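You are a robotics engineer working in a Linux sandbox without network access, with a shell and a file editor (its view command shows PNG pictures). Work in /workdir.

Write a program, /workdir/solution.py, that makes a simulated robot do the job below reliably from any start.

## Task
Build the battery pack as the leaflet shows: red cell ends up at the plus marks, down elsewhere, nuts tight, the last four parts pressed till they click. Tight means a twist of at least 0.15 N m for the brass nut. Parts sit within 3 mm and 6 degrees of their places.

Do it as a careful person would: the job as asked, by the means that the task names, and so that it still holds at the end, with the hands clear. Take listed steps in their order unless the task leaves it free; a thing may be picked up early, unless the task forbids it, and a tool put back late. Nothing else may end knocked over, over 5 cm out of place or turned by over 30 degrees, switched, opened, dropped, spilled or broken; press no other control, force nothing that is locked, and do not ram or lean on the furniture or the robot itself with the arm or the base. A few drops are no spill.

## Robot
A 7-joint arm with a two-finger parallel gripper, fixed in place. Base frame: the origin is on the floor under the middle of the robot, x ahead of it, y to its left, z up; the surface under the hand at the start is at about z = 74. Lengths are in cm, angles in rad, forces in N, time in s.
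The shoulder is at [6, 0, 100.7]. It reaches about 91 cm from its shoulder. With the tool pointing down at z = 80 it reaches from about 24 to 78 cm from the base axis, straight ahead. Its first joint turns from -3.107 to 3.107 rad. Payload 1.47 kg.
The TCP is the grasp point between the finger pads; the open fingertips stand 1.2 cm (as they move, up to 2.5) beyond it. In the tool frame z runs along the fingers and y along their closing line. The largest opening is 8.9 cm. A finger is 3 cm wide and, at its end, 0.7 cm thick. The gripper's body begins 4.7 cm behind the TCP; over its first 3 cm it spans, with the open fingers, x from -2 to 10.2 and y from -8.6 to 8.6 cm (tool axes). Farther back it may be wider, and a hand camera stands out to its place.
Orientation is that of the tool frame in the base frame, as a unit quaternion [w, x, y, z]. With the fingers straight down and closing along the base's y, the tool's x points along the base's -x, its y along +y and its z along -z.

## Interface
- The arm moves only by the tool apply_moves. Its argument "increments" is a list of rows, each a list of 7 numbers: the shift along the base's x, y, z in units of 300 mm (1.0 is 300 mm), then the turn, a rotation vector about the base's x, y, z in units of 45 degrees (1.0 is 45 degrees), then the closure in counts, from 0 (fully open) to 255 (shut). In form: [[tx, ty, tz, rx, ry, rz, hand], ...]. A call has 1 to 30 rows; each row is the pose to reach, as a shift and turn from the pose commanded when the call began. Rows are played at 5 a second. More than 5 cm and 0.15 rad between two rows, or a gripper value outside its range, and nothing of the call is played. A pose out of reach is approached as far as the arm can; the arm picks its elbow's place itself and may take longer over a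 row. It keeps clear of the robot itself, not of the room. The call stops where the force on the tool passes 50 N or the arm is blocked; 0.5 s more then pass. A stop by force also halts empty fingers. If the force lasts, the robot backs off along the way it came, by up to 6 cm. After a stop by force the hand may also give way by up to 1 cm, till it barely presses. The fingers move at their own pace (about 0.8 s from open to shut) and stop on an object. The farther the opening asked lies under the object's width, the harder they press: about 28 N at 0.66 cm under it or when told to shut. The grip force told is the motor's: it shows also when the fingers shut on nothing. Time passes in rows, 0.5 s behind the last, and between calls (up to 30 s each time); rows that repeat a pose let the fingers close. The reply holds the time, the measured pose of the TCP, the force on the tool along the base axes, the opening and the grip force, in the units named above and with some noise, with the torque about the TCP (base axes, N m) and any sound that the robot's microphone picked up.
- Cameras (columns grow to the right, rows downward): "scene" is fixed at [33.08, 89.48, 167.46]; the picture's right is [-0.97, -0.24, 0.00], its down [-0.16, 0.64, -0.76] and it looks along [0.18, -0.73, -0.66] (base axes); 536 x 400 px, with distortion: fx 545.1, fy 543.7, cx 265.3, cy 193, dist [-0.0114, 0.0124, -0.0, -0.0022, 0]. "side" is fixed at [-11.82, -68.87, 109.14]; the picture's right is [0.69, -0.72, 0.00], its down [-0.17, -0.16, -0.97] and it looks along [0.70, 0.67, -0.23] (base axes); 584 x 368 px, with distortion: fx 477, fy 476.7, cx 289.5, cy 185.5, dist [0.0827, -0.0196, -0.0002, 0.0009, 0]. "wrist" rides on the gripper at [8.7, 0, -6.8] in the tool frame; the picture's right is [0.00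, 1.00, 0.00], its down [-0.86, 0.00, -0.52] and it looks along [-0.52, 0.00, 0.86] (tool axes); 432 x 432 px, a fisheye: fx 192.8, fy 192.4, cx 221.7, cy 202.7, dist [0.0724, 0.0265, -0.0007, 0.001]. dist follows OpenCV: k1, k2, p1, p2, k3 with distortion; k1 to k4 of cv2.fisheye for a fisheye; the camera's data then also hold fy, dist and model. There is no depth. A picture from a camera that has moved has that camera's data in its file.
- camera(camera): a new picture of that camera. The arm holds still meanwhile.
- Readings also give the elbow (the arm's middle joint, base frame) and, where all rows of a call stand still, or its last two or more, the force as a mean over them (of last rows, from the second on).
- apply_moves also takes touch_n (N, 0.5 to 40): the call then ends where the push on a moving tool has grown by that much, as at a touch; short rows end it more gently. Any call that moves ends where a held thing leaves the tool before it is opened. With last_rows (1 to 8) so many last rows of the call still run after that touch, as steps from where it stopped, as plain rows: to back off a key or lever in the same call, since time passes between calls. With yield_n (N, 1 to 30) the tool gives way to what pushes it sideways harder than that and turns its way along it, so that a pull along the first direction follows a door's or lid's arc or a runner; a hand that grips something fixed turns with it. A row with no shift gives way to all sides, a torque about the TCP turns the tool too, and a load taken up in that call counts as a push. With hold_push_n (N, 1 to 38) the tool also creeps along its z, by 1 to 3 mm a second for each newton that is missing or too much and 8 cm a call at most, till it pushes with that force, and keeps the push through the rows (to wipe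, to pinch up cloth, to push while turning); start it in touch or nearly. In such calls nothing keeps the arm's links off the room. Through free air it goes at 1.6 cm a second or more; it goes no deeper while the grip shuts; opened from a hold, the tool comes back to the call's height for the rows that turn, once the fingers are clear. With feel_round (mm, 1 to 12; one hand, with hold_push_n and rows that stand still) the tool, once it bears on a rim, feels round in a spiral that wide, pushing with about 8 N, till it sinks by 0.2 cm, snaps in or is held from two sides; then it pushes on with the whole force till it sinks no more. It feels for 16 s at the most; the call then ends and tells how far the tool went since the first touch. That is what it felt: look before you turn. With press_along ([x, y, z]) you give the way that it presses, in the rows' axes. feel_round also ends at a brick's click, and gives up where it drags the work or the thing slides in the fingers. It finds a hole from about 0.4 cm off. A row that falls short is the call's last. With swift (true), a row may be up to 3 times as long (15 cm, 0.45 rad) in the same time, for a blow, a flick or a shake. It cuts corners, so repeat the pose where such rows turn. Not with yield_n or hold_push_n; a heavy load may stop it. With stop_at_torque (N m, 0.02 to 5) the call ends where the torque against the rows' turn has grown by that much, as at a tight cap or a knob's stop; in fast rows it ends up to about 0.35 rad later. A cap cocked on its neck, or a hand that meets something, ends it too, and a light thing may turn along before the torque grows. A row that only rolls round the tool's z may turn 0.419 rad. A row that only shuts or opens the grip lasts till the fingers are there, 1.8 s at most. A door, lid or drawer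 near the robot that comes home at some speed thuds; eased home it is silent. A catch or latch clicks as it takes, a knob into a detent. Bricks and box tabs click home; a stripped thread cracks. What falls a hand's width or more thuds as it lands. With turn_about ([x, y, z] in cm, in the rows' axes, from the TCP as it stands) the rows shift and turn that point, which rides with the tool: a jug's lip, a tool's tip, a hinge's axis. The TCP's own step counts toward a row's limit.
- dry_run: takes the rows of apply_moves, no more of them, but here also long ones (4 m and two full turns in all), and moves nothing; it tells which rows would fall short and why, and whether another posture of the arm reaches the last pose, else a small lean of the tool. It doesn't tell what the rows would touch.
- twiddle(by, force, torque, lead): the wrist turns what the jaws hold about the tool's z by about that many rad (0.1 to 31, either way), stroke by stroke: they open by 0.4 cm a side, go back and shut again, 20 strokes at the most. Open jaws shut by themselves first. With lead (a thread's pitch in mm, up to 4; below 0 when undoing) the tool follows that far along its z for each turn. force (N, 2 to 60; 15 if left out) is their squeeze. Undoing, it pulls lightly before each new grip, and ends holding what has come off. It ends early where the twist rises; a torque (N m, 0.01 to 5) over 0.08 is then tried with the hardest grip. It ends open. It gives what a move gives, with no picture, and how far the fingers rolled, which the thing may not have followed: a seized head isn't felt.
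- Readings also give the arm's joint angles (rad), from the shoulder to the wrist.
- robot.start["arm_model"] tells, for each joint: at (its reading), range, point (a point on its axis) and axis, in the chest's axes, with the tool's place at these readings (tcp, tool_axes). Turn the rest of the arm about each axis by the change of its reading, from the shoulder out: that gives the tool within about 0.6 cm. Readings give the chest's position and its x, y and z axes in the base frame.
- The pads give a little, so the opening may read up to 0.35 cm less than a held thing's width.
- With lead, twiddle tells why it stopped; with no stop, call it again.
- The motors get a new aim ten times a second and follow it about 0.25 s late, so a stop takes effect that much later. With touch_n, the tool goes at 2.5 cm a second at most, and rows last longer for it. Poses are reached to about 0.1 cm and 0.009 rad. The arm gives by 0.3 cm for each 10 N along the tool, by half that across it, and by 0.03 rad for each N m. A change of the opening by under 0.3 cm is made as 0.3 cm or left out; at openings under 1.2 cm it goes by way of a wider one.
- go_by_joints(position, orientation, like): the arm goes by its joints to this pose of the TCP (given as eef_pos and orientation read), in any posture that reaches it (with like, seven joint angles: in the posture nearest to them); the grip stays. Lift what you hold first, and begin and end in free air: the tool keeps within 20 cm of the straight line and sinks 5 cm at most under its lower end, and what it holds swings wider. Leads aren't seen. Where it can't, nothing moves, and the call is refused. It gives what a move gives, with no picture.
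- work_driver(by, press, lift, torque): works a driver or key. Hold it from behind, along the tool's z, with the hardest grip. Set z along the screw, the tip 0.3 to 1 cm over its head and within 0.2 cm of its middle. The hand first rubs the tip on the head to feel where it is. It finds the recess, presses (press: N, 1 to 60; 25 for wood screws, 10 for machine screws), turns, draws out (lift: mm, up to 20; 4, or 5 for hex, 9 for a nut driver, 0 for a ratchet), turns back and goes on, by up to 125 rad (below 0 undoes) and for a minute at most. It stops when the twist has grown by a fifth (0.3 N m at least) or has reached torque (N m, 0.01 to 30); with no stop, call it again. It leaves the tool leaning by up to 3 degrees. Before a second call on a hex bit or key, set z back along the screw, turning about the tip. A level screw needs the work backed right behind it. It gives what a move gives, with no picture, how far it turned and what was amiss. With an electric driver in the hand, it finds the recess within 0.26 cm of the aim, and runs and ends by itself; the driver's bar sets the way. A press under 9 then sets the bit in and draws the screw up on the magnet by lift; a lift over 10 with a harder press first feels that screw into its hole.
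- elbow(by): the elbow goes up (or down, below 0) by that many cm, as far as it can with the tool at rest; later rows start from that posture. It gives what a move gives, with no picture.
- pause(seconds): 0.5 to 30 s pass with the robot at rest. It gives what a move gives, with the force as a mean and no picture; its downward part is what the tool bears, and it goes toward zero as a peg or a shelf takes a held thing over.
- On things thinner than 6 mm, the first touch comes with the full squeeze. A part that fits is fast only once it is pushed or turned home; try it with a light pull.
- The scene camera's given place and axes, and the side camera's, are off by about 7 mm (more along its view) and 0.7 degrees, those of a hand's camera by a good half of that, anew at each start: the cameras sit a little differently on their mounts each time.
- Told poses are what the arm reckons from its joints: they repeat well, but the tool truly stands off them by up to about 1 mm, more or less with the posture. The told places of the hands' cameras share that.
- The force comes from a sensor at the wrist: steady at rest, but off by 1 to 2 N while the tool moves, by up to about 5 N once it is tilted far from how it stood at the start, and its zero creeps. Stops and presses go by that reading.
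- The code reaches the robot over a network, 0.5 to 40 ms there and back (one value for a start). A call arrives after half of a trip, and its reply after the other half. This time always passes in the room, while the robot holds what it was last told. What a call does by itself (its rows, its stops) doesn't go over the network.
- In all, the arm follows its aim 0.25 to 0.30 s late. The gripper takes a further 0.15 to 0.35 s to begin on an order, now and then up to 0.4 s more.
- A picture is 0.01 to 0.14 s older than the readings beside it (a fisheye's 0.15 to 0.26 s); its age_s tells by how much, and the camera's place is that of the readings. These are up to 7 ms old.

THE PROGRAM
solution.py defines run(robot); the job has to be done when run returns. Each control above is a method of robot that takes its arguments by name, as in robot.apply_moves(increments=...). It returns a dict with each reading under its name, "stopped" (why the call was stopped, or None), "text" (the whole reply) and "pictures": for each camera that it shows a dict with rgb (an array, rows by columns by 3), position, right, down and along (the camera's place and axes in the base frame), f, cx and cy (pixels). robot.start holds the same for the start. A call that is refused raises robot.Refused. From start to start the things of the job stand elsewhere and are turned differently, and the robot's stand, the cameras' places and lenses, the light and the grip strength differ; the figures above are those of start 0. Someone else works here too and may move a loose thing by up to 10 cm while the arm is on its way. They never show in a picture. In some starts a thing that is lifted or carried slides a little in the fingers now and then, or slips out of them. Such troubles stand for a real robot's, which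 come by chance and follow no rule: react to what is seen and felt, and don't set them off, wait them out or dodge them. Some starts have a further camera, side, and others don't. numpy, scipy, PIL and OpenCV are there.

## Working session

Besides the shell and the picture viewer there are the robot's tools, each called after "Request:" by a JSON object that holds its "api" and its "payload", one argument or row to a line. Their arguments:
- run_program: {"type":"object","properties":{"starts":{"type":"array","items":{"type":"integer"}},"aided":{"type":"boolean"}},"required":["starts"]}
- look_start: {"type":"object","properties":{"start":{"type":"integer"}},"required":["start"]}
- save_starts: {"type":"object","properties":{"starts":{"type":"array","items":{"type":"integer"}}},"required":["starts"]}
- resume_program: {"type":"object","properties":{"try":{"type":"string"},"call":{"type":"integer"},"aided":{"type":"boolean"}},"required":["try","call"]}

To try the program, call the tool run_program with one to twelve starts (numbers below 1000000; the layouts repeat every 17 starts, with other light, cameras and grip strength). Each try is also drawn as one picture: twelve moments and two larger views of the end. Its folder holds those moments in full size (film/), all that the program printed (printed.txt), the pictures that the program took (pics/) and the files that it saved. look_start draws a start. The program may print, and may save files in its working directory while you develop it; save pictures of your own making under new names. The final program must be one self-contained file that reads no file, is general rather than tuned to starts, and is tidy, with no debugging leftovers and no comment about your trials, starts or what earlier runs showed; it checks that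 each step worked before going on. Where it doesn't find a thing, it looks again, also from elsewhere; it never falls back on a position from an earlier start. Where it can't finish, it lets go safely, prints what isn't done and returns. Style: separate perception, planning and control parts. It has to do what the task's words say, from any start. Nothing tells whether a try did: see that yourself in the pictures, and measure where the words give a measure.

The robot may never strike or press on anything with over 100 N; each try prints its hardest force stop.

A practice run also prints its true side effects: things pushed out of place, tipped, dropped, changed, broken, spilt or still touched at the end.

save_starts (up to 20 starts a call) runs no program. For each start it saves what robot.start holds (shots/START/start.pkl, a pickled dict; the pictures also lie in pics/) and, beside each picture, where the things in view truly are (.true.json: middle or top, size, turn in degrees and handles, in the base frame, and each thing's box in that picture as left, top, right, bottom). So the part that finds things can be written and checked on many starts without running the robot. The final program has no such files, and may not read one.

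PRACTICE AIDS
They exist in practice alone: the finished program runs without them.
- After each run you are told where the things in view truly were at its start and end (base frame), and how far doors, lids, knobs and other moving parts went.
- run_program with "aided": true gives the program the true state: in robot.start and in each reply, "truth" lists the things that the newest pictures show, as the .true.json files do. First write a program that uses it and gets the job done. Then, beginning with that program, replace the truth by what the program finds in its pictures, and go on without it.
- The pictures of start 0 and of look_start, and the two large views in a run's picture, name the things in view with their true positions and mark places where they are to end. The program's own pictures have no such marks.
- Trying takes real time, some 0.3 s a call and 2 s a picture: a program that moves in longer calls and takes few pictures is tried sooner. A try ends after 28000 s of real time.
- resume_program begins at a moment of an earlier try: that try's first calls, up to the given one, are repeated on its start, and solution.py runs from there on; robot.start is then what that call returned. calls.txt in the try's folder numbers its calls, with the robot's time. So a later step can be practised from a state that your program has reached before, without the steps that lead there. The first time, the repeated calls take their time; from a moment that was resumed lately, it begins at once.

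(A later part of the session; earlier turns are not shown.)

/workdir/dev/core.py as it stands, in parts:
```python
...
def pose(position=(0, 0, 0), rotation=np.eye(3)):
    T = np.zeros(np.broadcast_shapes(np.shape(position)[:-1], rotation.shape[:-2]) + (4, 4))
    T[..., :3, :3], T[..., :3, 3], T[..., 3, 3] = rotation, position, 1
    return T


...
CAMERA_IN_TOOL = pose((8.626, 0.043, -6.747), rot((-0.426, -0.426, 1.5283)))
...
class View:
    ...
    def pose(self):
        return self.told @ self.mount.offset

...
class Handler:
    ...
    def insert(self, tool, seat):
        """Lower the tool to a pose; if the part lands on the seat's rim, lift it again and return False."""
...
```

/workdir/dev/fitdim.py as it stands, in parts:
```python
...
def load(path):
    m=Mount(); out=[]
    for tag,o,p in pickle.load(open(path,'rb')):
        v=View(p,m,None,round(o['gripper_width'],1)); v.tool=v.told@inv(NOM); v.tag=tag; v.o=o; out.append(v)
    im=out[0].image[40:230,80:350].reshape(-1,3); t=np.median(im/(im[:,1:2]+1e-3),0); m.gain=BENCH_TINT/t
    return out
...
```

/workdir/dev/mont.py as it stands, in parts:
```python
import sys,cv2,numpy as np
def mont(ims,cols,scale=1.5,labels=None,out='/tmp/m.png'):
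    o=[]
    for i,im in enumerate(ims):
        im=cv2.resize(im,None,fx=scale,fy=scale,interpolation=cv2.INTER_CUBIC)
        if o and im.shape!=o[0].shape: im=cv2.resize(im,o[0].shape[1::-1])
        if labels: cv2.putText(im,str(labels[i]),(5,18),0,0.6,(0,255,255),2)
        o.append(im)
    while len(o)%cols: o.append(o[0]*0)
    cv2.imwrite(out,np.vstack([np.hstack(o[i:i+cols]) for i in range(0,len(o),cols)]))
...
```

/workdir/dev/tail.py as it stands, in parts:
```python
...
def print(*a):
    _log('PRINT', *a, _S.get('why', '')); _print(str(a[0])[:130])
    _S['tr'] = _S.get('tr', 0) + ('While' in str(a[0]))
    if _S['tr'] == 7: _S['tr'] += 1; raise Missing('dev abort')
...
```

Request:
{"api": "run_program", "payload": {
  "starts": [184,185,186,187,188,189,190,191,192,193],
  "aided": false
}}

```text
start 184: the program ran to its end; ended at 2961 s after 1377 calls; force stops 0; side effects: none; picture: runs/056_start184/film.png
truly, at the start (base frame, cm): battery cell middle [40.4, 20.6, 77.2], turned 85.0 degrees; battery cell middle [56.7, 27.3, 77.8], turned 90.0 degrees; battery cell middle [48.3, 17.7, 77.2], turned -21.0 degrees; battery cell middle [56.7, 31.7, 77.8], turned 90.0 degrees; battery cell middle [57.4, 37.4, 77.2], turned 18.0 degrees; battery cell middle [75.9, 21.0, 77.2], turned -11.0 degrees; battery cell middle [69.9, 31.7, 77.8], turned 90.0 degrees; battery cell middle [52.1, 21.6, 77.2], turned 164.0 degrees; battery cell middle [65.5, 27.3, 77.8], turned 90.0 degrees; battery cell middle [61.1, 31.7, 77.8], turned 90.0 degrees; contact plate middle [66.6, -12.8, 76.4], turned -98.0 degrees; brass nut middle [67.4, 18.6, 74.7], turned 68.0 degrees; brass nut middle [74.9, 4.8, 74.7], turned -46.0 degrees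; circuit board middle [66.4, 5.6, 76.3], turned -16.0 degrees; pack case middle [45.9, -9.3, 77.0], turned -88.0 degrees; blade fuse middle [45.5, 11.5, 74.4], turned 31.0 degrees
truly, at the end (base frame, cm): battery cell middle [58.9, 3.4, 78.5], turned 118.0 degrees; battery cell middle [58.9, 10.4, 78.5], turned 146.0 degrees; battery cell middle [58.9, 12.8, 78.5], turned -113.0 degrees; battery cell middle [56.3, 5.7, 78.5], turned 170.0 degrees; battery cell middle [56.3, 3.4, 78.5], turned -70.0 degrees; battery cell middle [56.3, 12.8, 78.5], turned -14.0 degrees; battery cell middle [56.3, 10.4, 78.5], turned 85.0 degrees; battery cell middle [58.9, 8.1, 78.5], turned -147.0 degrees; battery cell middle [58.9, 5.7, 78.5], turned 146.0 degrees; battery cell middle [56.3, 8.1, 78.5], turned 78.0 degrees; contact plate middle [57.6, 8.1, 82.6], turned 90.0 degrees; brass nut middle [57.6, 14.7, 83.1], turned 21.0 degrees; brass nut middle [57.6, 1.5, 83.1], turned -31.0 degrees; circuit board middle [57.6, 8.1, 83.3], turned 90.0 degrees; pack case middle [57.6, 8.1, 81.0], turned -90.0 degrees; blade fuse middle [57.6, 13.1, 86.4], turned -90.0 degrees
While placing cell 2 of the front row: stopped in row 6: the held thing left the tool; the commanded pose is now the measured one
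While placing cell 4 of the front row: stopped in row 4: the held thing left the tool; the commanded pose is now the measured one
While placing the case: stopped in row 10: the held thing left the tool; the commanded pose is now the measured one
The battery pack is built.

start 185: the program ran to its end; ended at 2049 s after 967 calls; force stops 0; side effects: none; picture: runs/056_start185/film.png
truly, at the start (base frame, cm): battery cell middle [47.8, 39.5, 77.2], turned -97.0 degrees; battery cell middle [61.7, 27.3, 77.8], turned 90.0 degrees; battery cell middle [67.9, 22.9, 77.2], turned 62.0 degrees; battery cell middle [61.7, 31.7, 77.8], turned 90.0 degrees; battery cell middle [57.0, 40.3, 77.2], turned -119.0 degrees; battery cell middle [80.3, 14.1, 77.2], turned -64.0 degrees; battery cell middle [74.9, 31.7, 77.8], turned 90.0 degrees; battery cell middle [53.1, 19.0, 77.2], turned 55.0 degrees; battery cell middle [70.5, 27.3, 77.8], turned 90.0 degrees; battery cell middle [66.1, 35.1, 77.2], turned -54.0 degrees; contact plate middle [73.8, -11.6, 75.4], turned 135.0 degrees; brass nut middle [73.7, 21.9, 74.7], turned -34.0 degrees; brass nut middle [75.9, 12.0, 74.7], turned 118.0 degrees; circuit board middle [76.6, -26.6, 75.8], turned 135.0 degrees; pack case middle [45.5, -15.9, 77.0], turned 58.0 degrees; blade fuse middle [50.8, 9.3, 74.4], turned 81.0 degrees
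truly, at the end (base frame, cm): battery cell middle [61.3, 3.3, 78.5], turned 162.0 degrees; battery cell middle [63.9, 10.4, 78.5], turned 145.0 degrees; battery cell middle [63.9, 8.0, 78.5], turned 132.0 degrees; battery cell middle [61.3, 10.4, 78.5], turned 71.0 degrees; battery cell middle [61.3, 8.0, 78.5], turned -155.0 degrees; battery cell middle [63.9, 3.3, 78.5], turned -11.0 degrees; battery cell middle [61.3, 5.6, 78.5], turned 101.0 degrees; battery cell middle [63.9, 12.7, 78.5], turned -29.0 degrees; battery cell middle [63.8, 5.7, 78.5], turned 145.0 degrees; battery cell middle [61.3, 12.7, 78.5], turned -79.0 degrees; contact plate middle [62.6, 8.1, 82.6], turned -90.0 degrees; brass nut middle [62.6, 1.4, 83.1], turned -19.0 degrees; brass nut middle [62.6, 14.6, 83.1], turned 24.0 degrees; circuit board middle [62.6, 8.1, 83.3], turned -90.0 degrees; pack case middle [62.6, 8.0, 81.0], turned -90.0 degrees; blade fuse middle [62.6, 12.9, 86.4], turned 90.0 degrees
The battery pack is built.

start 186: the program ran to its end; ended at 2160 s after 1030 calls; force stops 0; side effects: none; picture: runs/056_start186/film.png
truly, at the start (base frame, cm): battery cell middle [36.2, 3.8, 77.2], turned 73.0 degrees; battery cell middle [61.7, 12.3, 77.8], turned 90.0 degrees; battery cell middle [65.6, 8.7, 77.2], turned 124.0 degrees; battery cell middle [61.7, 16.7, 77.8], turned 90.0 degrees; battery cell middle [70.5, 16.7, 77.8], turned 90.0 degrees; battery cell middle [71.9, 6.3, 77.2], turned -144.0 degrees; battery cell middle [74.9, 16.7, 77.8], turned 90.0 degrees; battery cell middle [45.9, 12.5, 77.2], turned -115.0 degrees; battery cell middle [70.5, 12.3, 77.8], turned 90.0 degrees; battery cell middle [63.6, 28.0, 77.2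], turned -95.0 degrees; contact plate middle [49.3, -25.6, 74.8], turned -99.0 degrees; brass nut middle [69.4, -1.3, 74.7], turned 151.0 degrees; brass nut middle [75.8, -2.7, 74.7], turned -84.0 degrees; circuit board middle [68.7, -36.3, 75.8], turned 73.0 degrees; pack case middle [59.7, -38.5, 77.0], turned 91.0 degrees; blade fuse middle [45.2, -11.5, 74.4], turned 113.0 degrees
truly, at the end (base frame, cm): battery cell middle [61.3, -7.0, 78.5], turned 35.0 degrees; battery cell middle [63.9, -4.6, 78.5], turned -61.0 degrees; battery cell middle [63.9, -2.3, 78.5], turned 52.0 degrees; battery cell middle [61.3, -4.6, 78.5], turned 66.0 degrees; battery cell middle [63.9, -11.6, 78.5], turned -20.0 degrees; battery cell middle [63.9, -7.0, 78.5], turned 126.0 degrees; battery cell middle [61.3, -9.3, 78.5], turned 105.0 degrees; battery cell middle [61.3, -2.3, 78.5], turned -118.0 degrees; battery cell middle [63.9, -9.3, 78.5], turned 31.0 degrees; battery cell middle [61.3, -11.7, 78.5], turned 174.0 degrees; contact plate middle [62.6, -7.0, 82.6], turned -91.0 degrees; brass nut middle [62.6, -0.4, 83.1], turned 157.0 degrees; brass nut middle [62.6, -13.6, 83.1], turned 177.0 degrees; circuit board middle [62.6, -7.0, 83.3], turned 90.0 degrees; pack case middle [62.6, -7.0, 81.0], turned -90.0 degrees; blade fuse middle [62.6, -1.9, 86.4], turned 90.0 degrees
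The battery pack is built.

start 187: the program ran to its end; ended at 2155 s after 990 calls; force stops 0; side effects: none; picture: runs/056_start187/film.png
truly, at the start (base frame, cm): battery cell middle [45.0, 12.5, 77.2], turned 169.0 degrees; battery cell middle [61.7, 12.3, 77.8], turned 90.0 degrees; battery cell middle [72.6, 8.0, 77.2], turned 136.0 degrees; battery cell middle [61.7, 16.7, 77.8], turned 90.0 degrees; battery cell middle [70.5, 16.7, 77.8], turned 90.0 degrees; battery cell middle [80.8, 14.2, 77.2], turned -18.0 degrees; battery cell middle [74.9, 16.7, 77.8], turned 90.0 degrees; battery cell middle [57.3, 12.3, 77.8], turned 90.0 degrees; battery cell middle [70.5, 12.3, 77.8], turned 90.0 degrees; battery cell middle [55.6, 23.7, 77.2], turned -17.0 degrees; contact plate middle [48.2, -31.1, 74.8], turned 111.0 degrees; brass nut middle [82.6, 7.7, 74.7], turned -63.0 degrees; brass nut middle [80.5, -2.8, 74.7], turned 158.0 degrees; circuit board middle [86.9, -32.0, 75.9], turned 121.0 degrees; pack case middle [45.9, -4.3, 77.0], turned -174.0 degrees; blade fuse middle [49.8, 11.7, 74.4], turned -70.0 degrees
truly, at the end (base frame, cm): battery cell middle [61.3, -2.3, 78.5], turned 161.0 degrees; battery cell middle [63.9, -4.6, 78.5], turned 30.0 degrees; battery cell middle [63.9, -2.3, 78.5], turned 72.0 degrees; battery cell middle [61.3, -4.6, 78.5], turned 77.0 degrees; battery cell middle [63.9, -11.7, 78.5], turned 134.0 degrees; battery cell middle [61.3, -7.0, 78.5], turned -5.0 degrees; battery cell middle [61.3, -9.3, 78.5], turned 106.0 degrees; battery cell middle [63.9, -7.0, 78.5], turned -10.0 degrees; battery cell middle [63.9, -9.4, 78.5], turned 34.0 degrees; battery cell middle [61.3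, -11.7, 78.5], turned -92.0 degrees; contact plate middle [62.6, -7.0, 82.6], turned 90.0 degrees; brass nut middle [62.6, -13.6, 83.1], turned -10.0 degrees; brass nut middle [62.6, -0.4, 83.1], turned 116.0 degrees; circuit board middle [62.6, -7.0, 83.3], turned 89.0 degrees; pack case middle [62.6, -7.0, 81.0], turned -90.0 degrees; blade fuse middle [62.6, -1.9, 86.4], turned 90.0 degrees
While placing the contact plate: the plate has moved
The battery pack is built.

start 188: the program ran to its end; ended at 2228 s after 1052 calls; force stops 0; side effects: none; picture: runs/056_start188/film.png
truly, at the start (base frame, cm): battery cell middle [38.4, -31.9, 77.2], turned -127.0 degrees; battery cell middle [32.3, -51.7, 77.8], turned 0.0 degrees; battery cell middle [32.3, -56.1, 77.8], turned 0.0 degrees; battery cell middle [36.7, -51.7, 77.8], turned 0.0 degrees; battery cell middle [48.6, -55.3, 77.2], turned -51.0 degrees; battery cell middle [31.7, -69.6, 77.2], turned -123.0 degrees; battery cell middle [36.7, -64.9, 77.8], turned 0.0 degrees; battery cell middle [25.3, -42.4, 77.2], turned 1.0 degrees; battery cell middle [32.3, -60.5, 77.8], turned 0.0 degrees; battery cell middle [45.1, -62.4, 77.2], turned -141.0 degrees; contact plate middle [-13.9, -43.4, 74.8], turned 119.0 degrees; brass nut middle [24.3, -67.1, 74.7], turned -69.0 degrees; brass nut middle [25.6, -58.0, 74.7], turned -32.0 degrees; circuit board middle [-2.7, -69.5, 75.2], turned 169.0 degrees; pack case middle [7.2, -39.3, 77.0], turned 1.0 degrees; blade fuse middle [26.9, -36.3, 74.4], turned -61.0 degrees
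truly, at the end (base frame, cm): battery cell middle [17.7, -51.3, 78.5], turned -153.0 degrees; battery cell middle [15.4, -53.9, 78.5], turned 65.0 degrees; battery cell middle [13.0, -53.9, 78.5], turned 79.0 degrees; battery cell middle [15.3, -51.3, 78.5], turned -20.0 degrees; battery cell middle [8.3, -51.2, 78.5], turned -123.0 degrees; battery cell middle [8.3, -53.8, 78.5], turned -78.0 degrees; battery cell middle [10.6, -51.2, 78.5], turned 12.0 degrees; battery cell middle [17.7, -53.8, 78.5], turned -95.0 degrees; battery cell middle [10.7, -53.8, 78.5], turned 75.0 degrees; battery cell middle [13.0, -51.3, 78.5], turned -138.0 degrees; contact plate middle [13.0, -52.6, 82.6], turned 179.0 degrees; brass nut middle [6.4, -52.6, 83.1], turned -52.0 degrees; brass nut middle [19.6, -52.6, 83.1], turned -87.0 degrees; circuit board middle [13.0, -52.6, 83.3], turned 180.0 degrees; pack case middle [13.0, -52.6, 81.0], turned 180.0 degrees; blade fuse middle [18.0, -52.6, 86.4], turned -180.0 degrees
While placing the circuit board: stopped in row 4: the held thing left the tool; the commanded pose is now the measured one
The battery pack is built.

start 189: the program ran to its end; ended at 2124 s after 975 calls; force stops 0; side effects: none; picture: runs/056_start189/film.png
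truly, at the start (base frame, cm): battery cell middle [42.6, 28.1, 77.2], turned -19.0 degrees; battery cell middle [58.6, 13.7, 77.8], turned 95.0 degrees; battery cell middle [63.0, 14.0, 77.8], turned 95.0 degrees; battery cell middle [58.3, 18.1, 77.8], turned 95.0 degrees; battery cell middle [65.6, 26.6, 77.2], turned 83.0 degrees; battery cell middle [71.8, 14.8, 77.8], turned 95.0 degrees; battery cell middle [71.4, 19.2, 77.8], turned 95.0 degrees; battery cell middle [39.5, 20.7, 77.2], turned 18.0 degrees; battery cell middle [67.4, 14.4, 77.8], turned 95.0 degrees; battery cell middle [61.6, 33.1, 77.2], turned -159.0 degrees; contact plate middle [68.9, -30.8, 75.4], turned 21.0 degrees; brass nut middle [67.5, 6.7, 74.7], turned -24.0 degrees; brass nut middle [70.8, 1.9, 74.7], turned 21.0 degrees; circuit board middle [75.9, -17.7, 75.9], turned -114.0 degrees; pack case middle [36.7, -6.8, 77.0], turned 115.0 degrees; blade fuse middle [77.2, -9.1, 74.4], turned -134.0 degrees
truly, at the end (base frame, cm): battery cell middle [56.3, -2.0, 78.5], turned -56.0 degrees; battery cell middle [58.9, 0.3, 78.5], turned 161.0 degrees; battery cell middle [58.8, 2.7, 78.5], turned 12.0 degrees; battery cell middle [56.3, 0.3, 78.5], turned 77.0 degrees; battery cell middle [56.2, 2.7, 78.5], turned 80.0 degrees; battery cell middle [58.8, -2.0, 78.5], turned 27.0 degrees; battery cell middle [56.3, -4.3, 78.5], turned 77.0 degrees; battery cell middle [58.8, -6.7, 78.5], turned 48.0 degrees; battery cell middle [58.8, -4.3, 78.5], turned -12.0 degrees; battery cell middle [56.2, -6.7, 78.5], turned 107.0 degrees; contact plate middle [57.6, -2.0, 82.6], turned -90.0 degrees; brass nut middle [57.5, 4.6, 83.1], turned 18.0 degrees; brass nut middle [57.6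, -8.6, 83.1], turned -41.0 degrees; circuit board middle [57.6, -2.0, 83.3], turned -91.0 degrees; pack case middle [57.6, -2.0, 81.0], turned -90.0 degrees; blade fuse middle [57.6, 2.9, 86.4], turned -90.0 degrees
The battery pack is built.

start 190: the program ran to its end; ended at 2076 s after 964 calls; force stops 0; side effects: none; picture: runs/056_start190/film.png
truly, at the start (base frame, cm): battery cell middle [45.0, 18.7, 77.2], turned -159.0 degrees; battery cell middle [61.7, 12.3, 77.8], turned 90.0 degrees; battery cell middle [66.1, 12.3, 77.8], turned 90.0 degrees; battery cell middle [61.7, 16.7, 77.8], turned 90.0 degrees; battery cell middle [72.2, 26.2, 77.2], turned 175.0 degrees; battery cell middle [80.6, 1.1, 77.2], turned 88.0 degrees; battery cell middle [74.9, 16.7, 77.8], turned 90.0 degrees; battery cell middle [47.8, 1.9, 77.2], turned -165.0 degrees; battery cell middle [70.5, 12.3, 77.8], turned 90.0 degrees; battery cell middle [63.3, 25.7, 77.2], turned 65.0 degrees; contact plate middle [67.4, -36.4, 76.4], turned -68.0 degrees; brass nut middle [75.2, 4.7, 74.7], turned 105.0 degrees; brass nut middle [69.8, 4.3, 74.7], turned 28.0 degrees; circuit board middle [81.5, -39.6, 75.2], turned 176.0 degrees; pack case middle [46.0, -26.7, 77.0], turned -118.0 degrees; blade fuse middle [51.3, -4.0, 74.4], turned -128.0 degrees
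truly, at the end (base frame, cm): battery cell middle [61.3, -2.3, 78.5], turned -169.0 degrees; battery cell middle [63.9, -4.6, 78.5], turned 25.0 degrees; battery cell middle [63.9, -7.0, 78.5], turned -12.0 degrees; battery cell middle [61.3, -4.6, 78.5], turned 79.0 degrees; battery cell middle [61.3, -11.7, 78.5], turned 84.0 degrees; battery cell middle [63.9, -11.7, 78.5], turned 143.0 degrees; battery cell middle [61.3, -9.3, 78.5], turned 111.0 degrees; battery cell middle [63.9, -2.3, 78.5], turned 120.0 degrees; battery cell middle [63.9, -9.3, 78.5], turned -13.0 degrees; battery cell middle [61.3, -7.0, 78.5], turned 32.0 degrees; contact plate middle [62.6, -6.9, 82.6], turned -90.0 degrees; brass nut middle [62.6, -13.6, 83.1], turned 22.0 degrees; brass nut middle [62.6, -0.4, 83.1], turned 32.0 degrees; circuit board middle [62.6, -6.9, 83.3], turned 90.0 degrees; pack case middle [62.6, -7.0, 81.0], turned -90.0 degrees; blade fuse middle [62.6, -2.0, 86.4], turned 90.0 degrees
While placing the case: stopped in row 21: the held thing left the tool; the commanded pose is now the measured one
The battery pack is built.

start 191: the program ran to its end; ended at 2517 s after 1179 calls; force stops 0; side effects: none; picture: runs/056_start191/film.png
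truly, at the start (base frame, cm): battery cell middle [38.9, 35.4, 77.2], turned 83.0 degrees; battery cell middle [59.0, 30.2, 77.8], turned 90.0 degrees; battery cell middle [63.4, 30.2, 77.8], turned 90.0 degrees; battery cell middle [58.9, 34.6, 77.8], turned 90.0 degrees; battery cell middle [59.3, 43.5, 77.2], turned 53.0 degrees; battery cell middle [72.2, 30.2, 77.8], turned 90.0 degrees; battery cell middle [72.1, 34.6, 77.8], turned 90.0 degrees; battery cell middle [37.3, 19.5, 77.2], turned -90.0 degrees; battery cell middle [67.8, 30.2, 77.8], turned 90.0 degrees; battery cell middle [63.3, 34.6, 77.8], turned 90.0 degrees; contact plate middle [71.6, -0.7, 76.1], turned 172.0 degrees; brass nut middle [70.1, 24.4, 74.7], turned 137.0 degrees; brass nut middle [72.2, 18.7, 74.7], turned 96.0 degrees; circuit board middle [71.5, 17.0, 75.8], turned -1.0 degrees; pack case middle [50.9, -19.2, 77.0], turned 40.0 degrees; blade fuse middle [47.0, 18.9, 74.4], turned -117.0 degrees
truly, at the end (base frame, cm): battery cell middle [56.2, 13.0, 78.5], turned 66.0 degrees; battery cell middle [58.9, 15.4, 78.5], turned 145.0 degrees; battery cell middle [58.8, 17.7, 78.5], turned 83.0 degrees; battery cell middle [56.3, 15.4, 78.5], turned 73.0 degrees; battery cell middle [56.3, 8.3, 78.5], turned -43.0 degrees; battery cell middle [56.2, 17.7, 78.5], turned 87.0 degrees; battery cell middle [56.2, 10.7, 78.5], turned 84.0 degrees; battery cell middle [58.8, 13.0, 78.5], turned -35.0 degrees; battery cell middle [58.8, 10.6, 78.5], turned 163.0 degrees; battery cell middle [58.9, 8.3, 78.5], turned 139.0 degrees; contact plate middle [57.6, 13.0, 82.6], turned -90.0 degrees; brass nut middle [57.5, 19.6, 83.1], turned 78.0 degrees; brass nut middle [57.5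, 6.4, 83.1], turned 96.0 degrees; circuit board middle [57.6, 13.0, 83.3], turned -89.0 degrees; pack case middle [42.4, -40.5, 77.3], turned 58.0 degrees; blade fuse middle [47.0, 18.9, 74.4], turned -117.0 degrees
While placing cell 3 of the front row: stopped in row 5: the held thing left the tool; the commanded pose is now the measured one
While placing the left nut: stopped in row 6: the held thing left the tool; the commanded pose is now the measured one
While placing the case: stopped in row 14: the held thing left the tool; the commanded pose is now the measured one
While placing the case: the fingers did not get hold of the case
While placing the case: the fingers did not get hold of the case
While placing the case: the fingers did not get hold of the case
While placing the case: the fingers did not get hold of the case
While placing the case: the fingers did not get hold of the case
While placing the case: the fingers did not get hold of the case
While placing the case: the fingers did not get hold of the case
Stopped: the case could not be placed. Not done: clicking in the case, clicking in the cap, clicking in the fuse.

start 192: the program ran to its end; ended at 2078 s after 934 calls; force stops 0; side effects: none; picture: runs/056_start192/film.png
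truly, at the start (base frame, cm): battery cell middle [44.1, 7.9, 77.2], turned -36.0 degrees; battery cell middle [56.7, 17.3, 77.8], turned 90.0 degrees; battery cell middle [62.5, 13.4, 77.2], turned -63.0 degrees; battery cell middle [56.7, 21.7, 77.8], turned 90.0 degrees; battery cell middle [66.0, 32.9, 77.2], turned 137.0 degrees; battery cell middle [74.0, 10.0, 77.2], turned -164.0 degrees; battery cell middle [69.9, 21.7, 77.8], turned 90.0 degrees; battery cell middle [48.9, 6.1, 77.2], turned 81.0 degrees; battery cell middle [65.5, 17.3, 77.8], turned 90.0 degrees; battery cell middle [61.1, 21.7, 77.8], turned 90.0 degrees; contact plate middle [47.4, -6.4, 75.3], turned -114.0 degrees; brass nut middle [68.3, 8.0, 74.7], turned 113.0 degrees; brass nut middle [68.6, -11.5, 74.7], turned 96.0 degrees; circuit board middle [80.7, -30.7, 75.0], turned 46.0 degrees; pack case middle [44.0, -22.3, 77.0], turned 9.0 degrees; blade fuse middle [74.7, -14.2, 74.4], turned 82.0 degrees
truly, at the end (base frame, cm): battery cell middle [58.9, -6.7, 78.5], turned -129.0 degrees; battery cell middle [58.9, 0.4, 78.5], turned 162.0 degrees; battery cell middle [58.9, -1.9, 78.5], turned -170.0 degrees; battery cell middle [56.3, 0.4, 78.5], turned 61.0 degrees; battery cell middle [56.4, -6.7, 78.5], turned 52.0 degrees; battery cell middle [56.3, 2.7, 78.5], turned -159.0 degrees; battery cell middle [56.3, -4.3, 78.5], turned 66.0 degrees; battery cell middle [58.9, 2.7, 78.5], turned 18.0 degrees; battery cell middle [58.9, -4.3, 78.5], turned -12.0 degrees; battery cell middle [56.3, -2.0, 78.5], turned 77.0 degrees; contact plate middle [57.6, -1.9, 82.6], turned 90.0 degrees; brass nut middle [57.6, -8.6, 83.1], turned 17.0 degrees; brass nut middle [57.6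, 4.6, 83.1], turned 106.0 degrees; circuit board middle [57.6, -1.9, 83.3], turned 90.0 degrees; pack case middle [57.6, -2.0, 81.0], turned -90.0 degrees; blade fuse middle [57.6, 3.0, 86.4], turned -90.0 degrees
The battery pack is built.

start 193: the program ran to its end; ended at 2094 s after 965 calls; force stops 1, the hardest at 50 N; side effects: none; picture: runs/056_start193/film.png
truly, at the start (base frame, cm): battery cell middle [38.1, 7.3, 77.2], turned -162.0 degrees; battery cell middle [57.6, 12.5, 77.8], turned 94.0 degrees; battery cell middle [63.7, 9.6, 77.2], turned 88.0 degrees; battery cell middle [57.2, 16.9, 77.8], turned 94.0 degrees; battery cell middle [77.9, 23.8, 77.2], turned -147.0 degrees; battery cell middle [70.7, 13.5, 77.8], turned 94.0 degrees; battery cell middle [70.4, 17.9, 77.8], turned 94.0 degrees; battery cell middle [37.4, -4.6, 77.2], turned 104.0 degrees; battery cell middle [66.4, 13.2, 77.8], turned 94.0 degrees; battery cell middle [61.1, 20.5, 77.2], turned -7.0 degrees; contact plate middle [69.7, -23.3, 75.7], turned 145.0 degrees; brass nut middle [66.1, 4.8, 74.7], turned 52.0 degrees; brass nut middle [65.1, -0.7, 74.7], turned 104.0 degrees; circuit board middle [72.1, -11.7, 76.1], turned 173.0 degrees; pack case middle [39.9, -23.5, 77.0], turned -102.0 degrees; blade fuse middle [43.9, -0.5, 74.4], turned -127.0 degrees
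truly, at the end (base frame, cm): battery cell middle [58.8, -11.7, 78.5], turned -108.0 degrees; battery cell middle [58.8, -4.7, 78.5], turned 35.0 degrees; battery cell middle [58.8, -2.3, 78.5], turned 18.0 degrees; battery cell middle [56.2, -4.6, 78.5], turned 80.0 degrees; battery cell middle [56.2, -11.7, 78.5], turned -39.0 degrees; battery cell middle [56.3, -2.3, 78.5], turned 78.0 degrees; battery cell middle [56.3, -9.4, 78.5], turned 64.0 degrees; battery cell middle [58.9, -7.1, 78.5], turned -166.0 degrees; battery cell middle [58.9, -9.4, 78.5], turned -11.0 degrees; battery cell middle [56.3, -7.0, 78.5], turned -51.0 degrees; contact plate middle [57.6, -7.0, 82.6], turned 90.0 degrees; brass nut middle [57.6, -13.6, 83.1], turned -17.0 degrees; brass nut middle [57.6, -0.4, 83.1], turned 26.0 degrees; circuit board middle [57.6, -7.0, 83.3], turned 90.0 degrees; pack case middle [57.6, -7.0, 81.0], turned -90.0 degrees; blade fuse middle [57.6, -2.0, 86.4], turned -90.0 degrees
The battery pack is built.
```

```bash
cd /workdir; cat dev/st.py; cat dev/tail.py; cat dev/resume.py; cat dev/seed.py; cat dev/e31.py; tail -330 runs/056_start191/calls.txt | awk '{printf "%s:%s:%s ", $1,$2,substr($4,1,1)}'
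```

```text
"""Load a try's state.pkl and pictures."""
import sys,glob,json,pickle,os,time; sys.path.insert(0,'/workdir/dev')
from core import *
np.set_printoptions(precision=2, suppress=True, linewidth=200)
NM = dict(case='pack case', plate='contact plate', board='circuit board', cap='terminal guard', fuse='blade fuse', cell='battery cell', nut='brass nut')
class Try:
    def __init__(s,name):
        s.dir='/workdir/runs/'+name; s.S=pickle.load(open(s.dir+'/state.pkl','rb')); s.ev=s.S['ev']
        s.mount=Mount(); s.mount.offset=s.S['offset']; s.mount.gain=s.S['gain']
        s.files=sorted([f for f in glob.glob(s.dir+'/pics/*_wrist.png') if not f.endswith('/000_wrist.png')],key=lambda f:int(f.split('/')[-1].split('_')[0]))
        s.op=dict(s.S['views'])
        s.calls=[int(l.split()[0]) for l in open(s.dir+'/calls.txt') if 'camera' in l] if os.path.exists(s.dir+'/calls.txt') else []
    def view(s,n):
        f=s.files[n-1]; p=json.load(open(f[:-4]+'.json')); p['rgb']=cv2.imread(f)[...,::-1]
        v=View(p,s.mount,opening=s.op[n]); v.tool=s.S['tools'][n] if 'tools' in s.S else v.told@inv(CAMERA_IN_TOOL); v.n=n; v.file=f; return v
    def scene(s,n,tag='update'):
        """scene at the last event of that tag whose last picture is <= n, and its views"""
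        e=[e for e in s.ev if e[0]==tag and max(e[1])<=n][-1]
        sc=Scene(s.S['frame']); sc.holder=e[2]; sc.leaflet,sc.clutter,sc.bare=[np.float32(m) for m in s.S['maps']]
        sc.parts=[Part(KINDS[k],P,c,seated=se) for k,P,c,se in e[3]]
        return sc,[s.view(i) for i in e[1]] if s.files else [],e[4]
def crop(v,point,r=60,things=(),scale=3):
    im=cv2.resize(cv2.imread(v.file),None,fx=scale,fy=scale,interpolation=cv2.INTER_CUBIC)
    for sh,T in things:
        rows,_=sh.outline(apply(inv(T),v.eye),0.25); P=apply(T,rows[:,:3]); P=P[v.sees(P)]
        for q in v.project(P): cv2.circle(im,tuple(np.int32((q+.5)*scale)),1,(0,255,0),-1)
    c=(v.project(point)+.5)*scale
    return cv2.getRectSubPix(im,(2*r*scale,2*r*scale),tuple(map(float,c)))
from mont import mont
def mapim(sc):
    h=sc.heights(); im=np.dstack([np.clip(sc.bare*120,0,255),np.clip(sc.clutter*80,0,255),np.clip((h>0)*70+h*7,0,255)]).astype(np.uint8); return im[::-1].copy()
def reach_of(n): return Reach(pickle.load(open(f'/workdir/shots/{n%17}/start.pkl','rb')))
Part.__repr__=lambda p:'%s%s t%.0f s%.2f'%(p.kind.name,p.middle,np.degrees(angle_between(p.pose[:3,2],Z)),p.score)


# ---------------- development logging ----------------
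import time as _time, pickle as _pickle, traceback as _tb
np.set_printoptions(precision=2, suppress=True, linewidth=200)
_NM = dict(case='pack case', plate='contact plate', board='circuit board', cap='terminal guard', fuse='blade fuse', cell='battery cell', nut='brass nut')
_S = dict(t=0, n=0, truth=[], ev=[], views=[], t0=_time.time())
_print = print
def _log(*a):
    with open('log.txt', 'a') as f: _print('%4.0f #%d' % (_S['t'], _S['n']), *a, file=f)
def print(*a):
    _log('PRINT', *a, _S.get('why', '')); _print(str(a[0])[:130])
    _S['tr'] = _S.get('tr', 0) + ('While' in str(a[0]))
    if _S['tr'] == 7: _S['tr'] += 1; raise Missing('dev abort')
def _cmp(kind, T):
    m = apply(T, kind.shape.middle); c = [t for t in _S['truth'] or [] if t['name'] == _NM[kind.name]]
    s = '%s %s t%.0f' % (kind.name, m, np.degrees(angle_between(T[:3, 2], Z)))
    if not c: return s
    t = min(c, key=lambda t: norm(vec(*t['centre']) - m))
    return s + ' err%s dt%.0f' % (m - t['centre'], np.degrees(angle_between(T[:3, 2], Z)) - t['tilt'])
def _wrap(cls, name, after=None, before=None):
    f = getattr(cls, name)
    def g(self, *a, **k):
        if before: before(self, *a, **k)
        r = f(self, *a, **k)
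        if after: after(self, r, *a, **k)
        return r
    setattr(cls, name, g)
def _note(self, r, reading):
    _S['t'] = reading['time_s']; _S.setdefault('joints', []).append((_S['t'], self.joints, self.tool, self.force))
    for l in str(reading.get('text')).split('\n'):
        if 'out of reach' in l: _log('  SHORT', l[48:150], self.tool[:3, 3], self.joints)
    if reading.get('heard') or (reading.get('stopped') and 'asked' not in reading['stopped']):
        _log('  EVENT', reading.get('heard'), str(reading.get('stopped'))[:110], self.tool[:3, 3], self.force, self.opening)
_wrap(Arm, 'note', _note)
_wrap(Arm, 'take_posture', lambda self, r, j: _log('  unwound', _S['j'], self.joints[:3]), lambda self, j: _S.update(j=self.joints[:3]))
def _look(self, v):
    _S['n'] += 1; v.n = _S['n']; _S['views'].append((v.n, v.opening)); _S.setdefault('tools', {})[v.n] = v.tool
_wrap(Arm, 'look', _look)
def _state(sc): return [(p.kind.name, p.pose.copy(), p.score, p.seated) for p in sc.parts]
def _dump(tag, sc, views, extra=None):
    _S['ev'].append((tag, [v.n for v in views], sc.holder, _state(sc), extra))
    _pickle.dump(dict(ev=_S['ev'], tools=_S['tools'], joints=_S['joints'], views=_S['views'], offset=views[0].mount.offset, gain=views[0].mount.gain,
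                      maps=[np.float16(m) for m in (sc.leaflet, sc.clutter, sc.bare)], frame=sc.raster.frame), open('state.pkl', 'wb'))
def _pre(self, views, centre, near, far):
    _S['before'] = list(self.parts); _dump('update', self, views, (centre, near, far))
def _upd(self, r, views, centre, near, far):
    _dump('after', self, views, _S['truth'])
    for p in _S['before']:
        if p not in self.parts: _log('  LOST', _cmp(p.kind, p.pose))
    if far > 30: return _log('survey', ' '.join('%s%.0f' % (p.kind.name[:4], 100 * p.score) for p in self.parts), 'holder', self.holder[:3, 3], 'real %.0f' % (_time.time() - _S['t0']))
    for p in self.loose():
        if p not in _S['before'] or norm(p.middle[:2] - centre[:2]) < 1.2: _log('  seen' if p in _S['before'] else '  NEW', _cmp(p.kind, p.pose), 's%.2f' % p.score)
_wrap(Scene, 'update', _upd, _pre)
def _tr(self, part, plan, depth=None):
    g = inv(part.pose) @ plan.pick
    _log('transfer' if plan.seat else 'STAGE', part.kind.name, 'c%.1f w%.1f tilt %.0f/%.0f' % (plan.cost, plan.width, np.degrees(angle_between(plan.pick[:3, 2], -Z)), np.degrees(angle_between((plan.goal @ g)[:3, 2], -Z))), 'to', plan.goal[:3, 3], 'real %.0f' % (_time.time() - _S['t0']))
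_wrap(Handler, 'transfer', None, _tr)
_fih = fit_in_hand
def fit_in_hand(view, kind, held):
    f = _fih(view, kind, held); _S['ev'].append(('hand', [view.n], kind.name, held, _S['truth']))
    if f is not held: _log('  hand d%s' % difference(f, held), _cmp(kind, view.tool @ f).split('] ', 1)[1], 'w', view.opening)
    return f
_wrap(Handler, 'insert', lambda self, r, tool, depth: _log('  in probes 1 ' if r else '  BLOCKED', difference(self.arm.tool, tool)[:3], self.arm.force))
def _scr(self, r, nut, a, t):
    if _S['truth']: self.arm.look()
    _log('  screw %.1f %.2f' % (a, t), r, [(x['yaw'], x['centre'][2]) for x in _S['truth'] or [] if x['name'] == 'brass nut' and norm(vec(*x['centre']) - nut.middle) < 2])
_wrap(Handler, 'screw', _scr)
_wrap(Handler, 'press', lambda self, r, p: _log('  press', r))
_wrap(Handler, 'holds', lambda self, r, w: r or _log('  nohold', w, self.arm.opening, self.arm.closure, self.arm.tool[:3, 3]))
_run = run
def run(robot):
    cam = robot.camera
    def camera(**k):
        r = cam(**k); _S['truth'] = r.get('truth'); return r
    class R:
        def __getattr__(self, n): return camera if n == 'camera' else getattr(robot, n)
    try: _run(R())
    except Exception: _log(_tb.format_exc()); raise
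    _log('END real %.0f' % (_time.time() - _S['t0']))
# usage: python dev/resume.py start-number >> solution.py   (gives a resumed run the start's model)
import pickle,sys
s=pickle.load(open('/workdir/shots/%d/start.pkl'%(int(sys.argv[1])%17),'rb'))
print('\nS0='+repr({k:s[k] for k in('arm_model','chest position','chest axes')})+'''
_run2=run
def run(robot):
    for k,v in {**S0,'pictures':{}}.items():
        if not robot.start.get(k): robot.start[k]=v
    _run2(robot)
''')
"""usage: seed.py try:n ... >> solution.py ; gives a resumed run the scene that was known then"""
import sys; sys.path.insert(0,'/workdir/dev')
from st import *
out=[]
for arg in sys.argv[1:]:
    name,n,tm=arg.split(':'); t=Try(name); sc,_,_=t.scene(int(n),'after')
    out.append(dict(t=float(tm),offset=t.S['offset'].tolist(),gain=t.S['gain'].tolist(),holder=sc.holder.tolist(),parts=[(p.kind.name,p.pose.tolist(),float(p.score),p.seated) for p in sc.parts]))
print('\nSEEDS='+repr(out)+'''
def _seeded(self):
    s=min(SEEDS,key=lambda s:abs(s['t']-_S['t']))
    self.arm.mount.offset,self.arm.mount.gain=np.array(s['offset']),np.array(s['gain'])
    self.arm.closure=closure_for(self.arm.opening)
    self.scene=Scene(np.array(s['holder'])); self.scene.parts=[Part(KINDS[k],np.array(P),c,seated=se) for k,P,c,se in s['parts']]
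    views=self.sweep(self.scene.holder); self.planner=Planner(self.scene,self.reach); self.scene.survey(views)
Lookout.find_holder=_seeded
''')

_S['tr'] = 2
Builder.steps = lambda self: [('nut', functools.partial(self.seat, NUT_SEATS[1]))]
850:1877.2:a 851:1877.9:a 852:1878.7:a 853:1879.4:a 854:1880.2:a 855:1881.0:a 856:1882.3:a 857:1883.5:a 858:1887.5:a 859:1888.5:p 860:1888.5:c 861:1893.3:a 862:1894.3:p 863:1894.3:c 864:1899.1:a 865:1900.1:p 866:1900.1:c 867:1903.1:a 868:1904.2:p 869:1904.2:c 870:1909.0:a 871:1910.0:p 872:1910.0:c 873:1914.0:a 874:1915.0:p 875:1915.0:c 876:1934.4:a 877:1938.4:a 878:1942.0:a 879:1943.0:p 880:1943.0:c 881:1945.8:a 882:1947.7:a 883:1949.9:a 884:1954.5:a 885:1955.5:p 886:1955.5:c 887:1957.3:a 888:1958.0:a 889:1958.8:a 890:1959.5:a 891:1963.1:a 892:1964.3:a 893:1965.4:a 894:1970.5:a 895:1971.5:p 896:1971.5:c 897:1976.3:a 898:1977.3:p 899:1977.3:c 900:1982.1:a 901:1983.1:p 902:1983.1:c 903:1985.0:a 904:1986.0:p 905:1986.1:c 906:1990.9:a 907:1991.9:p 908:1991.9:c 909:1995.9:a 910:1996.9:p 911:1996.9:c 912:2007.9:a 913:2011.7:a 914:2012.7:p 915:2012.7:c 916:2015.3:a 917:2016.7:a 918:2020.0:a 919:2021.2:a 920:2022.4:a 921:2024.0:a 922:2025.5:g 923:2028.6:a 924:2029.7:p 925:2029.7:c 926:2033.7:a 927:2034.7:p 928:2034.7:c 929:2039.5:a 930:2040.5:p 931:2040.5:c 932:2047.2:a 933:2047.9:a 934:2048.9:p 935:2049.0:c 936:2050.9:a 937:2052.0:p 938:2052.0:c 939:2054.0:a 940:2055.0:p 941:2055.0:c 942:2057.0:a 943:2058.0:p 944:2058.0:c 945:2060.0:a 946:2061.0:p 947:2061.0:c 948:2063.0:a 949:2064.0:p 950:2064.0:c 951:2066.0:a 952:2067.0:p 953:2067.0:c 954:2068.7:a 955:2069.8:p 956:2069.8:c 957:2071.2:a 958:2073.3:g 959:2075.3:a 960:2076.3:p 961:2076.3:c 962:2078.3:a 963:2079.3:p 964:2079.3:c 965:2081.4:a 966:2082.4:p 967:2082.4:c 968:2084.4:a 969:2085.4:p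 970:2085.4:c 971:2087.4:a 972:2088.4:p 973:2088.4:c 974:2090.4:a 975:2091.4:p 976:2091.4:c 977:2093.6:a 978:2094.6:p 979:2094.6:c 980:2096.6:a 981:2097.6:p 982:2097.6:c 983:2099.7:a 984:2100.7:p 985:2100.7:c 986:2103.5:a 987:2104.5:p 988:2104.6:c 989:2106.7:a 990:2107.7:p 991:2107.7:c 992:2109.8:a 993:2110.9:p 994:2110.9:c 995:2113.0:a 996:2114.0:p 997:2114.0:c 998:2132.4:a 999:2135.2:a 1000:2136.2:p 1001:2136.2:c 1002:2141.0:a 1003:2142.0:p 1004:2142.0:c 1005:2146.0:a 1006:2147.0:p 1007:2147.1:c 1008:2152.6:a 1009:2155.1:g 1010:2156.9:a 1011:2157.9:p 1012:2157.9:c 1013:2161.9:a 1014:2162.9:p 1015:2162.9:c 1016:2167.7:a 1017:2168.7:p 1018:2168.7:c 1019:2175.4:a 1020:2179.4:a 1021:2183.3:a 1022:2184.5:a 1023:2186.7:a 1024:2188.7:a 1025:2192.1:a 1026:2193.1:p 1027:2193.1:c 1028:2197.9:a 1029:2198.9:p 1030:2198.9:c 1031:2203.7:a 1032:2204.7:p 1033:2204.7:c 1034:2206.8:a 1035:2207.8:p 1036:2207.8:c 1037:2212.7:a 1038:2213.7:p 1039:2213.7:c 1040:2217.8:a 1041:2218.8:p 1042:2218.8:c 1043:2228.8:a 1044:2232.8:a 1045:2233.9:a 1046:2236.1:a 1047:2238.3:a 1048:2240.8:a 1049:2242.4:g 1050:2246.4:a 1051:2247.4:p 1052:2247.4:c 1053:2251.4:a 1054:2252.4:p 1055:2252.4:c 1056:2257.2:a 1057:2258.2:p 1058:2258.3:c 1059:2260.4:a 1060:2261.4:p 1061:2261.4:c 1062:2265.4:a 1063:2266.4:p 1064:2266.4:c 1065:2271.2:a 1066:2272.2:p 1067:2272.2:c 1068:2282.1:a 1069:2286.1:a 1070:2287.2:a 1071:2289.4:a 1072:2291.4:a 1073:2294.6:a 1074:2295.6:p 1075:2295.6:c 1076:2300.4:a 1077:2301.4:p 1078:2301.5:c 1079:2305.5:a 1080:2306.5:p 1081:2306.5:c 1082:2308.6:a 1083:2309.6:p 1084:2309.6:c 1085:2314.4:a 1086:2315.4:p 1087:2315.4:c 1088:2319.4:a 1089:2320.4:p 1090:2320.4:c 1091:2330.6:a 1092:2334.5:a 1093:2335.7:a 1094:2338.1:a 1095:2340.1:a 1096:2343.5:a 1097:2344.5:p 1098:2344.5:c 1099:2349.3:a 1100:2350.3:p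 1101:2350.4:c 1102:2354.4:a 1103:2355.4:p 1104:2355.4:c 1105:2357.5:a 1106:2358.5:p 1107:2358.5:c 1108:2363.3:a 1109:2364.3:p 1110:2364.3:c 1111:2369.1:a 1112:2370.1:p 1113:2370.1:c 1114:2380.1:a 1115:2384.0:a 1116:2385.2:a 1117:2387.3:a 1118:2389.3:a 1119:2391.9:a 1120:2393.5:g 1121:2397.5:a 1122:2398.5:p 1123:2398.5:c 1124:2402.5:a 1125:2403.5:p 1126:2403.5:c 1127:2408.3:a 1128:2409.3:p 1129:2409.3:c 1130:2411.6:a 1131:2412.6:p 1132:2412.6:c 1133:2417.4:a 1134:2418.4:p 1135:2418.4:c 1136:2423.2:a 1137:2424.2:p 1138:2424.2:c 1139:2434.6:a 1140:2438.5:a 1141:2439.7:a 1142:2441.9:a 1143:2443.9:a 1144:2447.1:a 1145:2448.1:p 1146:2448.1:c 1147:2452.1:a 1148:2453.1:p 1149:2453.2:c 1150:2457.2:a 1151:2458.2:p 1152:2458.2:c 1153:2460.2:a 1154:2461.2:p 1155:2461.2:c 1156:2466.1:a 1157:2467.1:p 1158:2467.1:c 1159:2471.9:a 1160:2472.9:p 1161:2472.9:c 1162:2483.4:a 1163:2487.3:a 1164:2488.4:a 1165:2490.6:a 1166:2492.6:a 1167:2495.0:a 1168:2496.5:g 1169:2500.5:a 1170:2501.5:p 1171:2501.5:c 1172:2506.3:a 1173:2507.4:p 1174:2507.4:c 1175:2512.2:a 1176:2513.2:p 1177:2513.2:c 1178:2515.4:a 1179:2516.8:a 
```

View /workdir/runs/056_start191/film.png

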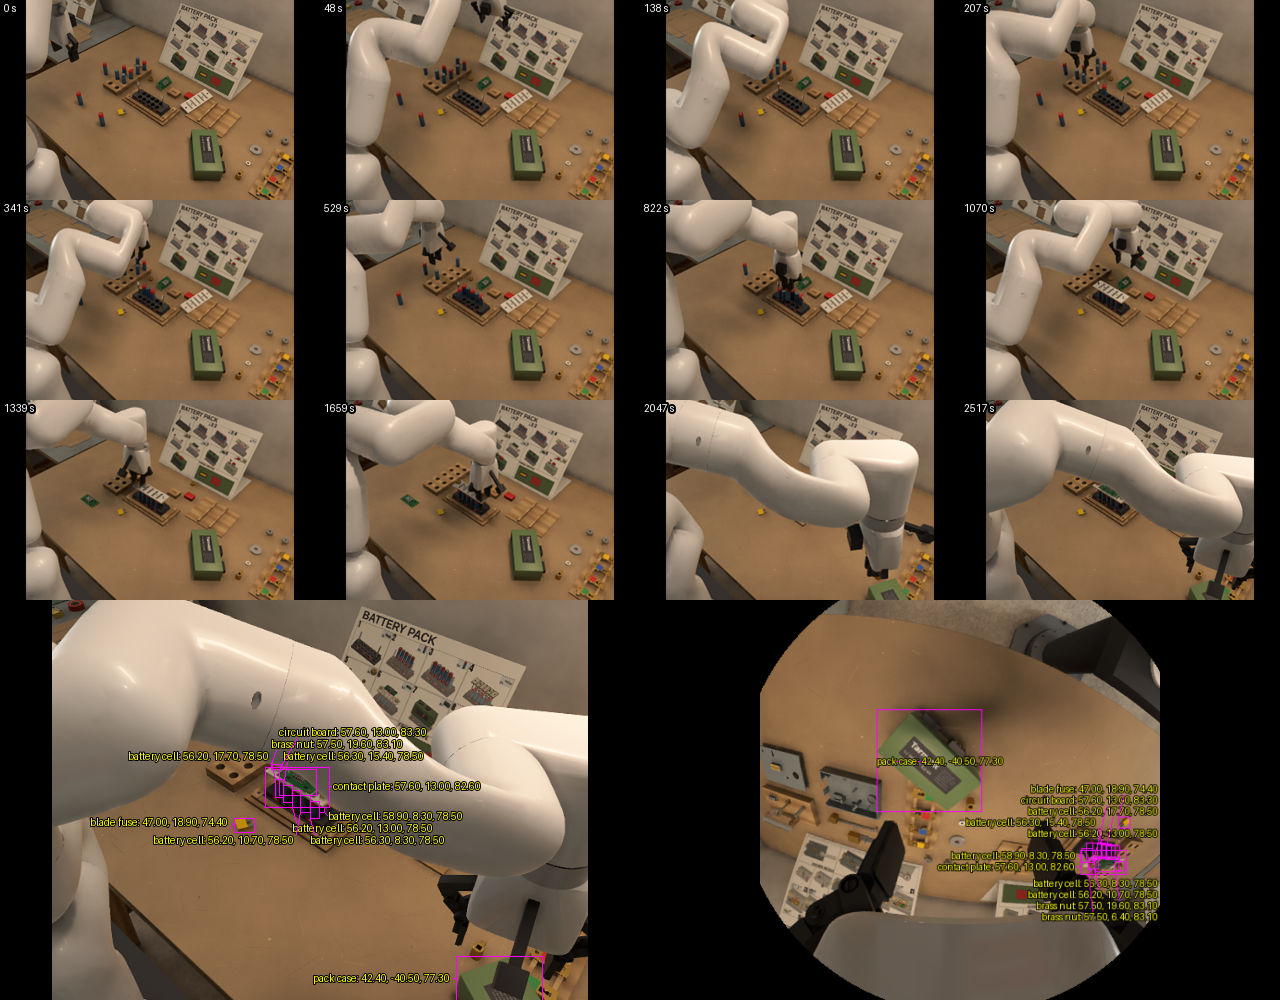

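```bash
cd /workdir && cat dev/mont.py; python - <<'E'
import glob,cv2,numpy as np,json,sys
sys.path.insert(0,'dev')
from core import *
np.set_printoptions(precision=1,suppress=True)
d='runs/056_start191'
fs=sorted([f for f in glob.glob(d+'/pics/*_wrist.png') if '/000_' not in f],key=lambda f:int(f.split('/')[-1].split('_')[0]))
calls=[int(l.split()[0]) for l in open(d+'/calls.txt') if 'camera' in l]
print(len(fs),len(calls))
m=dict(zip(calls,fs))
ims=[]
for c in (872,880,886,896,899,908,915,925,928,931,1001,1004,1007,1015,1030,1174):
    im=cv2.resize(cv2.imread(m[c]),(320,320),interpolation=cv2.INTER_AREA); cv2.putText(im,str(c),(2,14),0,.5,(0,255,255),1); ims.append(im)
    j=json.load(open(m[c][:-4]+'.json')); T=pose(j['position'],np.array([j['right'],j['down'],j['along']]).T)@inv(CAMERA_IN_TOOL); print(c,T[:3,3],T[:3,2])
cv2.imwrite('/tmp/m.png',np.vstack([np.hstack(ims[i:i+4]) for i in range(0,16,4)]))
E
```

```text
import sys,cv2,numpy as np
def mont(ims,cols,scale=1.5,labels=None,out='/tmp/m.png'):
    o=[]
    for i,im in enumerate(ims):
        im=cv2.resize(im,None,fx=scale,fy=scale,interpolation=cv2.INTER_CUBIC)
        if o and im.shape!=o[0].shape: im=cv2.resize(im,o[0].shape[1::-1])
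        if labels: cv2.putText(im,str(labels[i]),(5,18),0,0.6,(0,255,255),2)
        o.append(im)
    while len(o)%cols: o.append(o[0]*0)
    cv2.imwrite(out,np.vstack([np.hstack(o[i:i+cols]) for i in range(0,len(o),cols)]))
if __name__=='__main__':
    cols=int(sys.argv[1]); sc=float(sys.argv[2]); fs=sys.argv[3:]
    mont([cv2.imread(f) for f in fs],cols,sc,[f.split('/')[-1][:-4] for f in fs])
267 267
872 [ 50.9 -19.2  88.2] [ 0. -0. -1.]
880 [ 55.1 -22.4  80.8] [ 0. -0. -1.]
886 [ 52.  -17.2  82.8] [ 0.  0. -1.]
896 [ 46.6 -16.4  88.1] [-0. -0. -1.]
899 [ 46.7 -16.3  88.2] [ 0. -0. -1.]
908 [ 46.6 -16.2  88.2] [ 0. -0. -1.]
915 [ 53.1 -17.7  80.6] [-0.7  0.3 -0.7]
925 [ 50.3 -15.5  88.2] [-0.  0. -1.]
928 [ 50.4 -15.5  88.1] [ 0.  0. -1.]
931 [ 50.3 -15.5  88.1] [-0. -0. -1.]
1001 [ 42.1 -40.3  88.3] [ 0. -0. -1.]
1004 [ 42.  -40.2  88.2] [ 0. -0. -1.]
1007 [ 42.1 -40.2  88.1] [ 0. -0. -1.]
1015 [ 42.1 -40.3  88.1] [ 0. -0. -1.]
1030 [ 37.2 -35.6  88.1] [ 0. -0. -1.]
1174 [ 37.4 -36.2  88. ] [ 0. -0. -1.]
```

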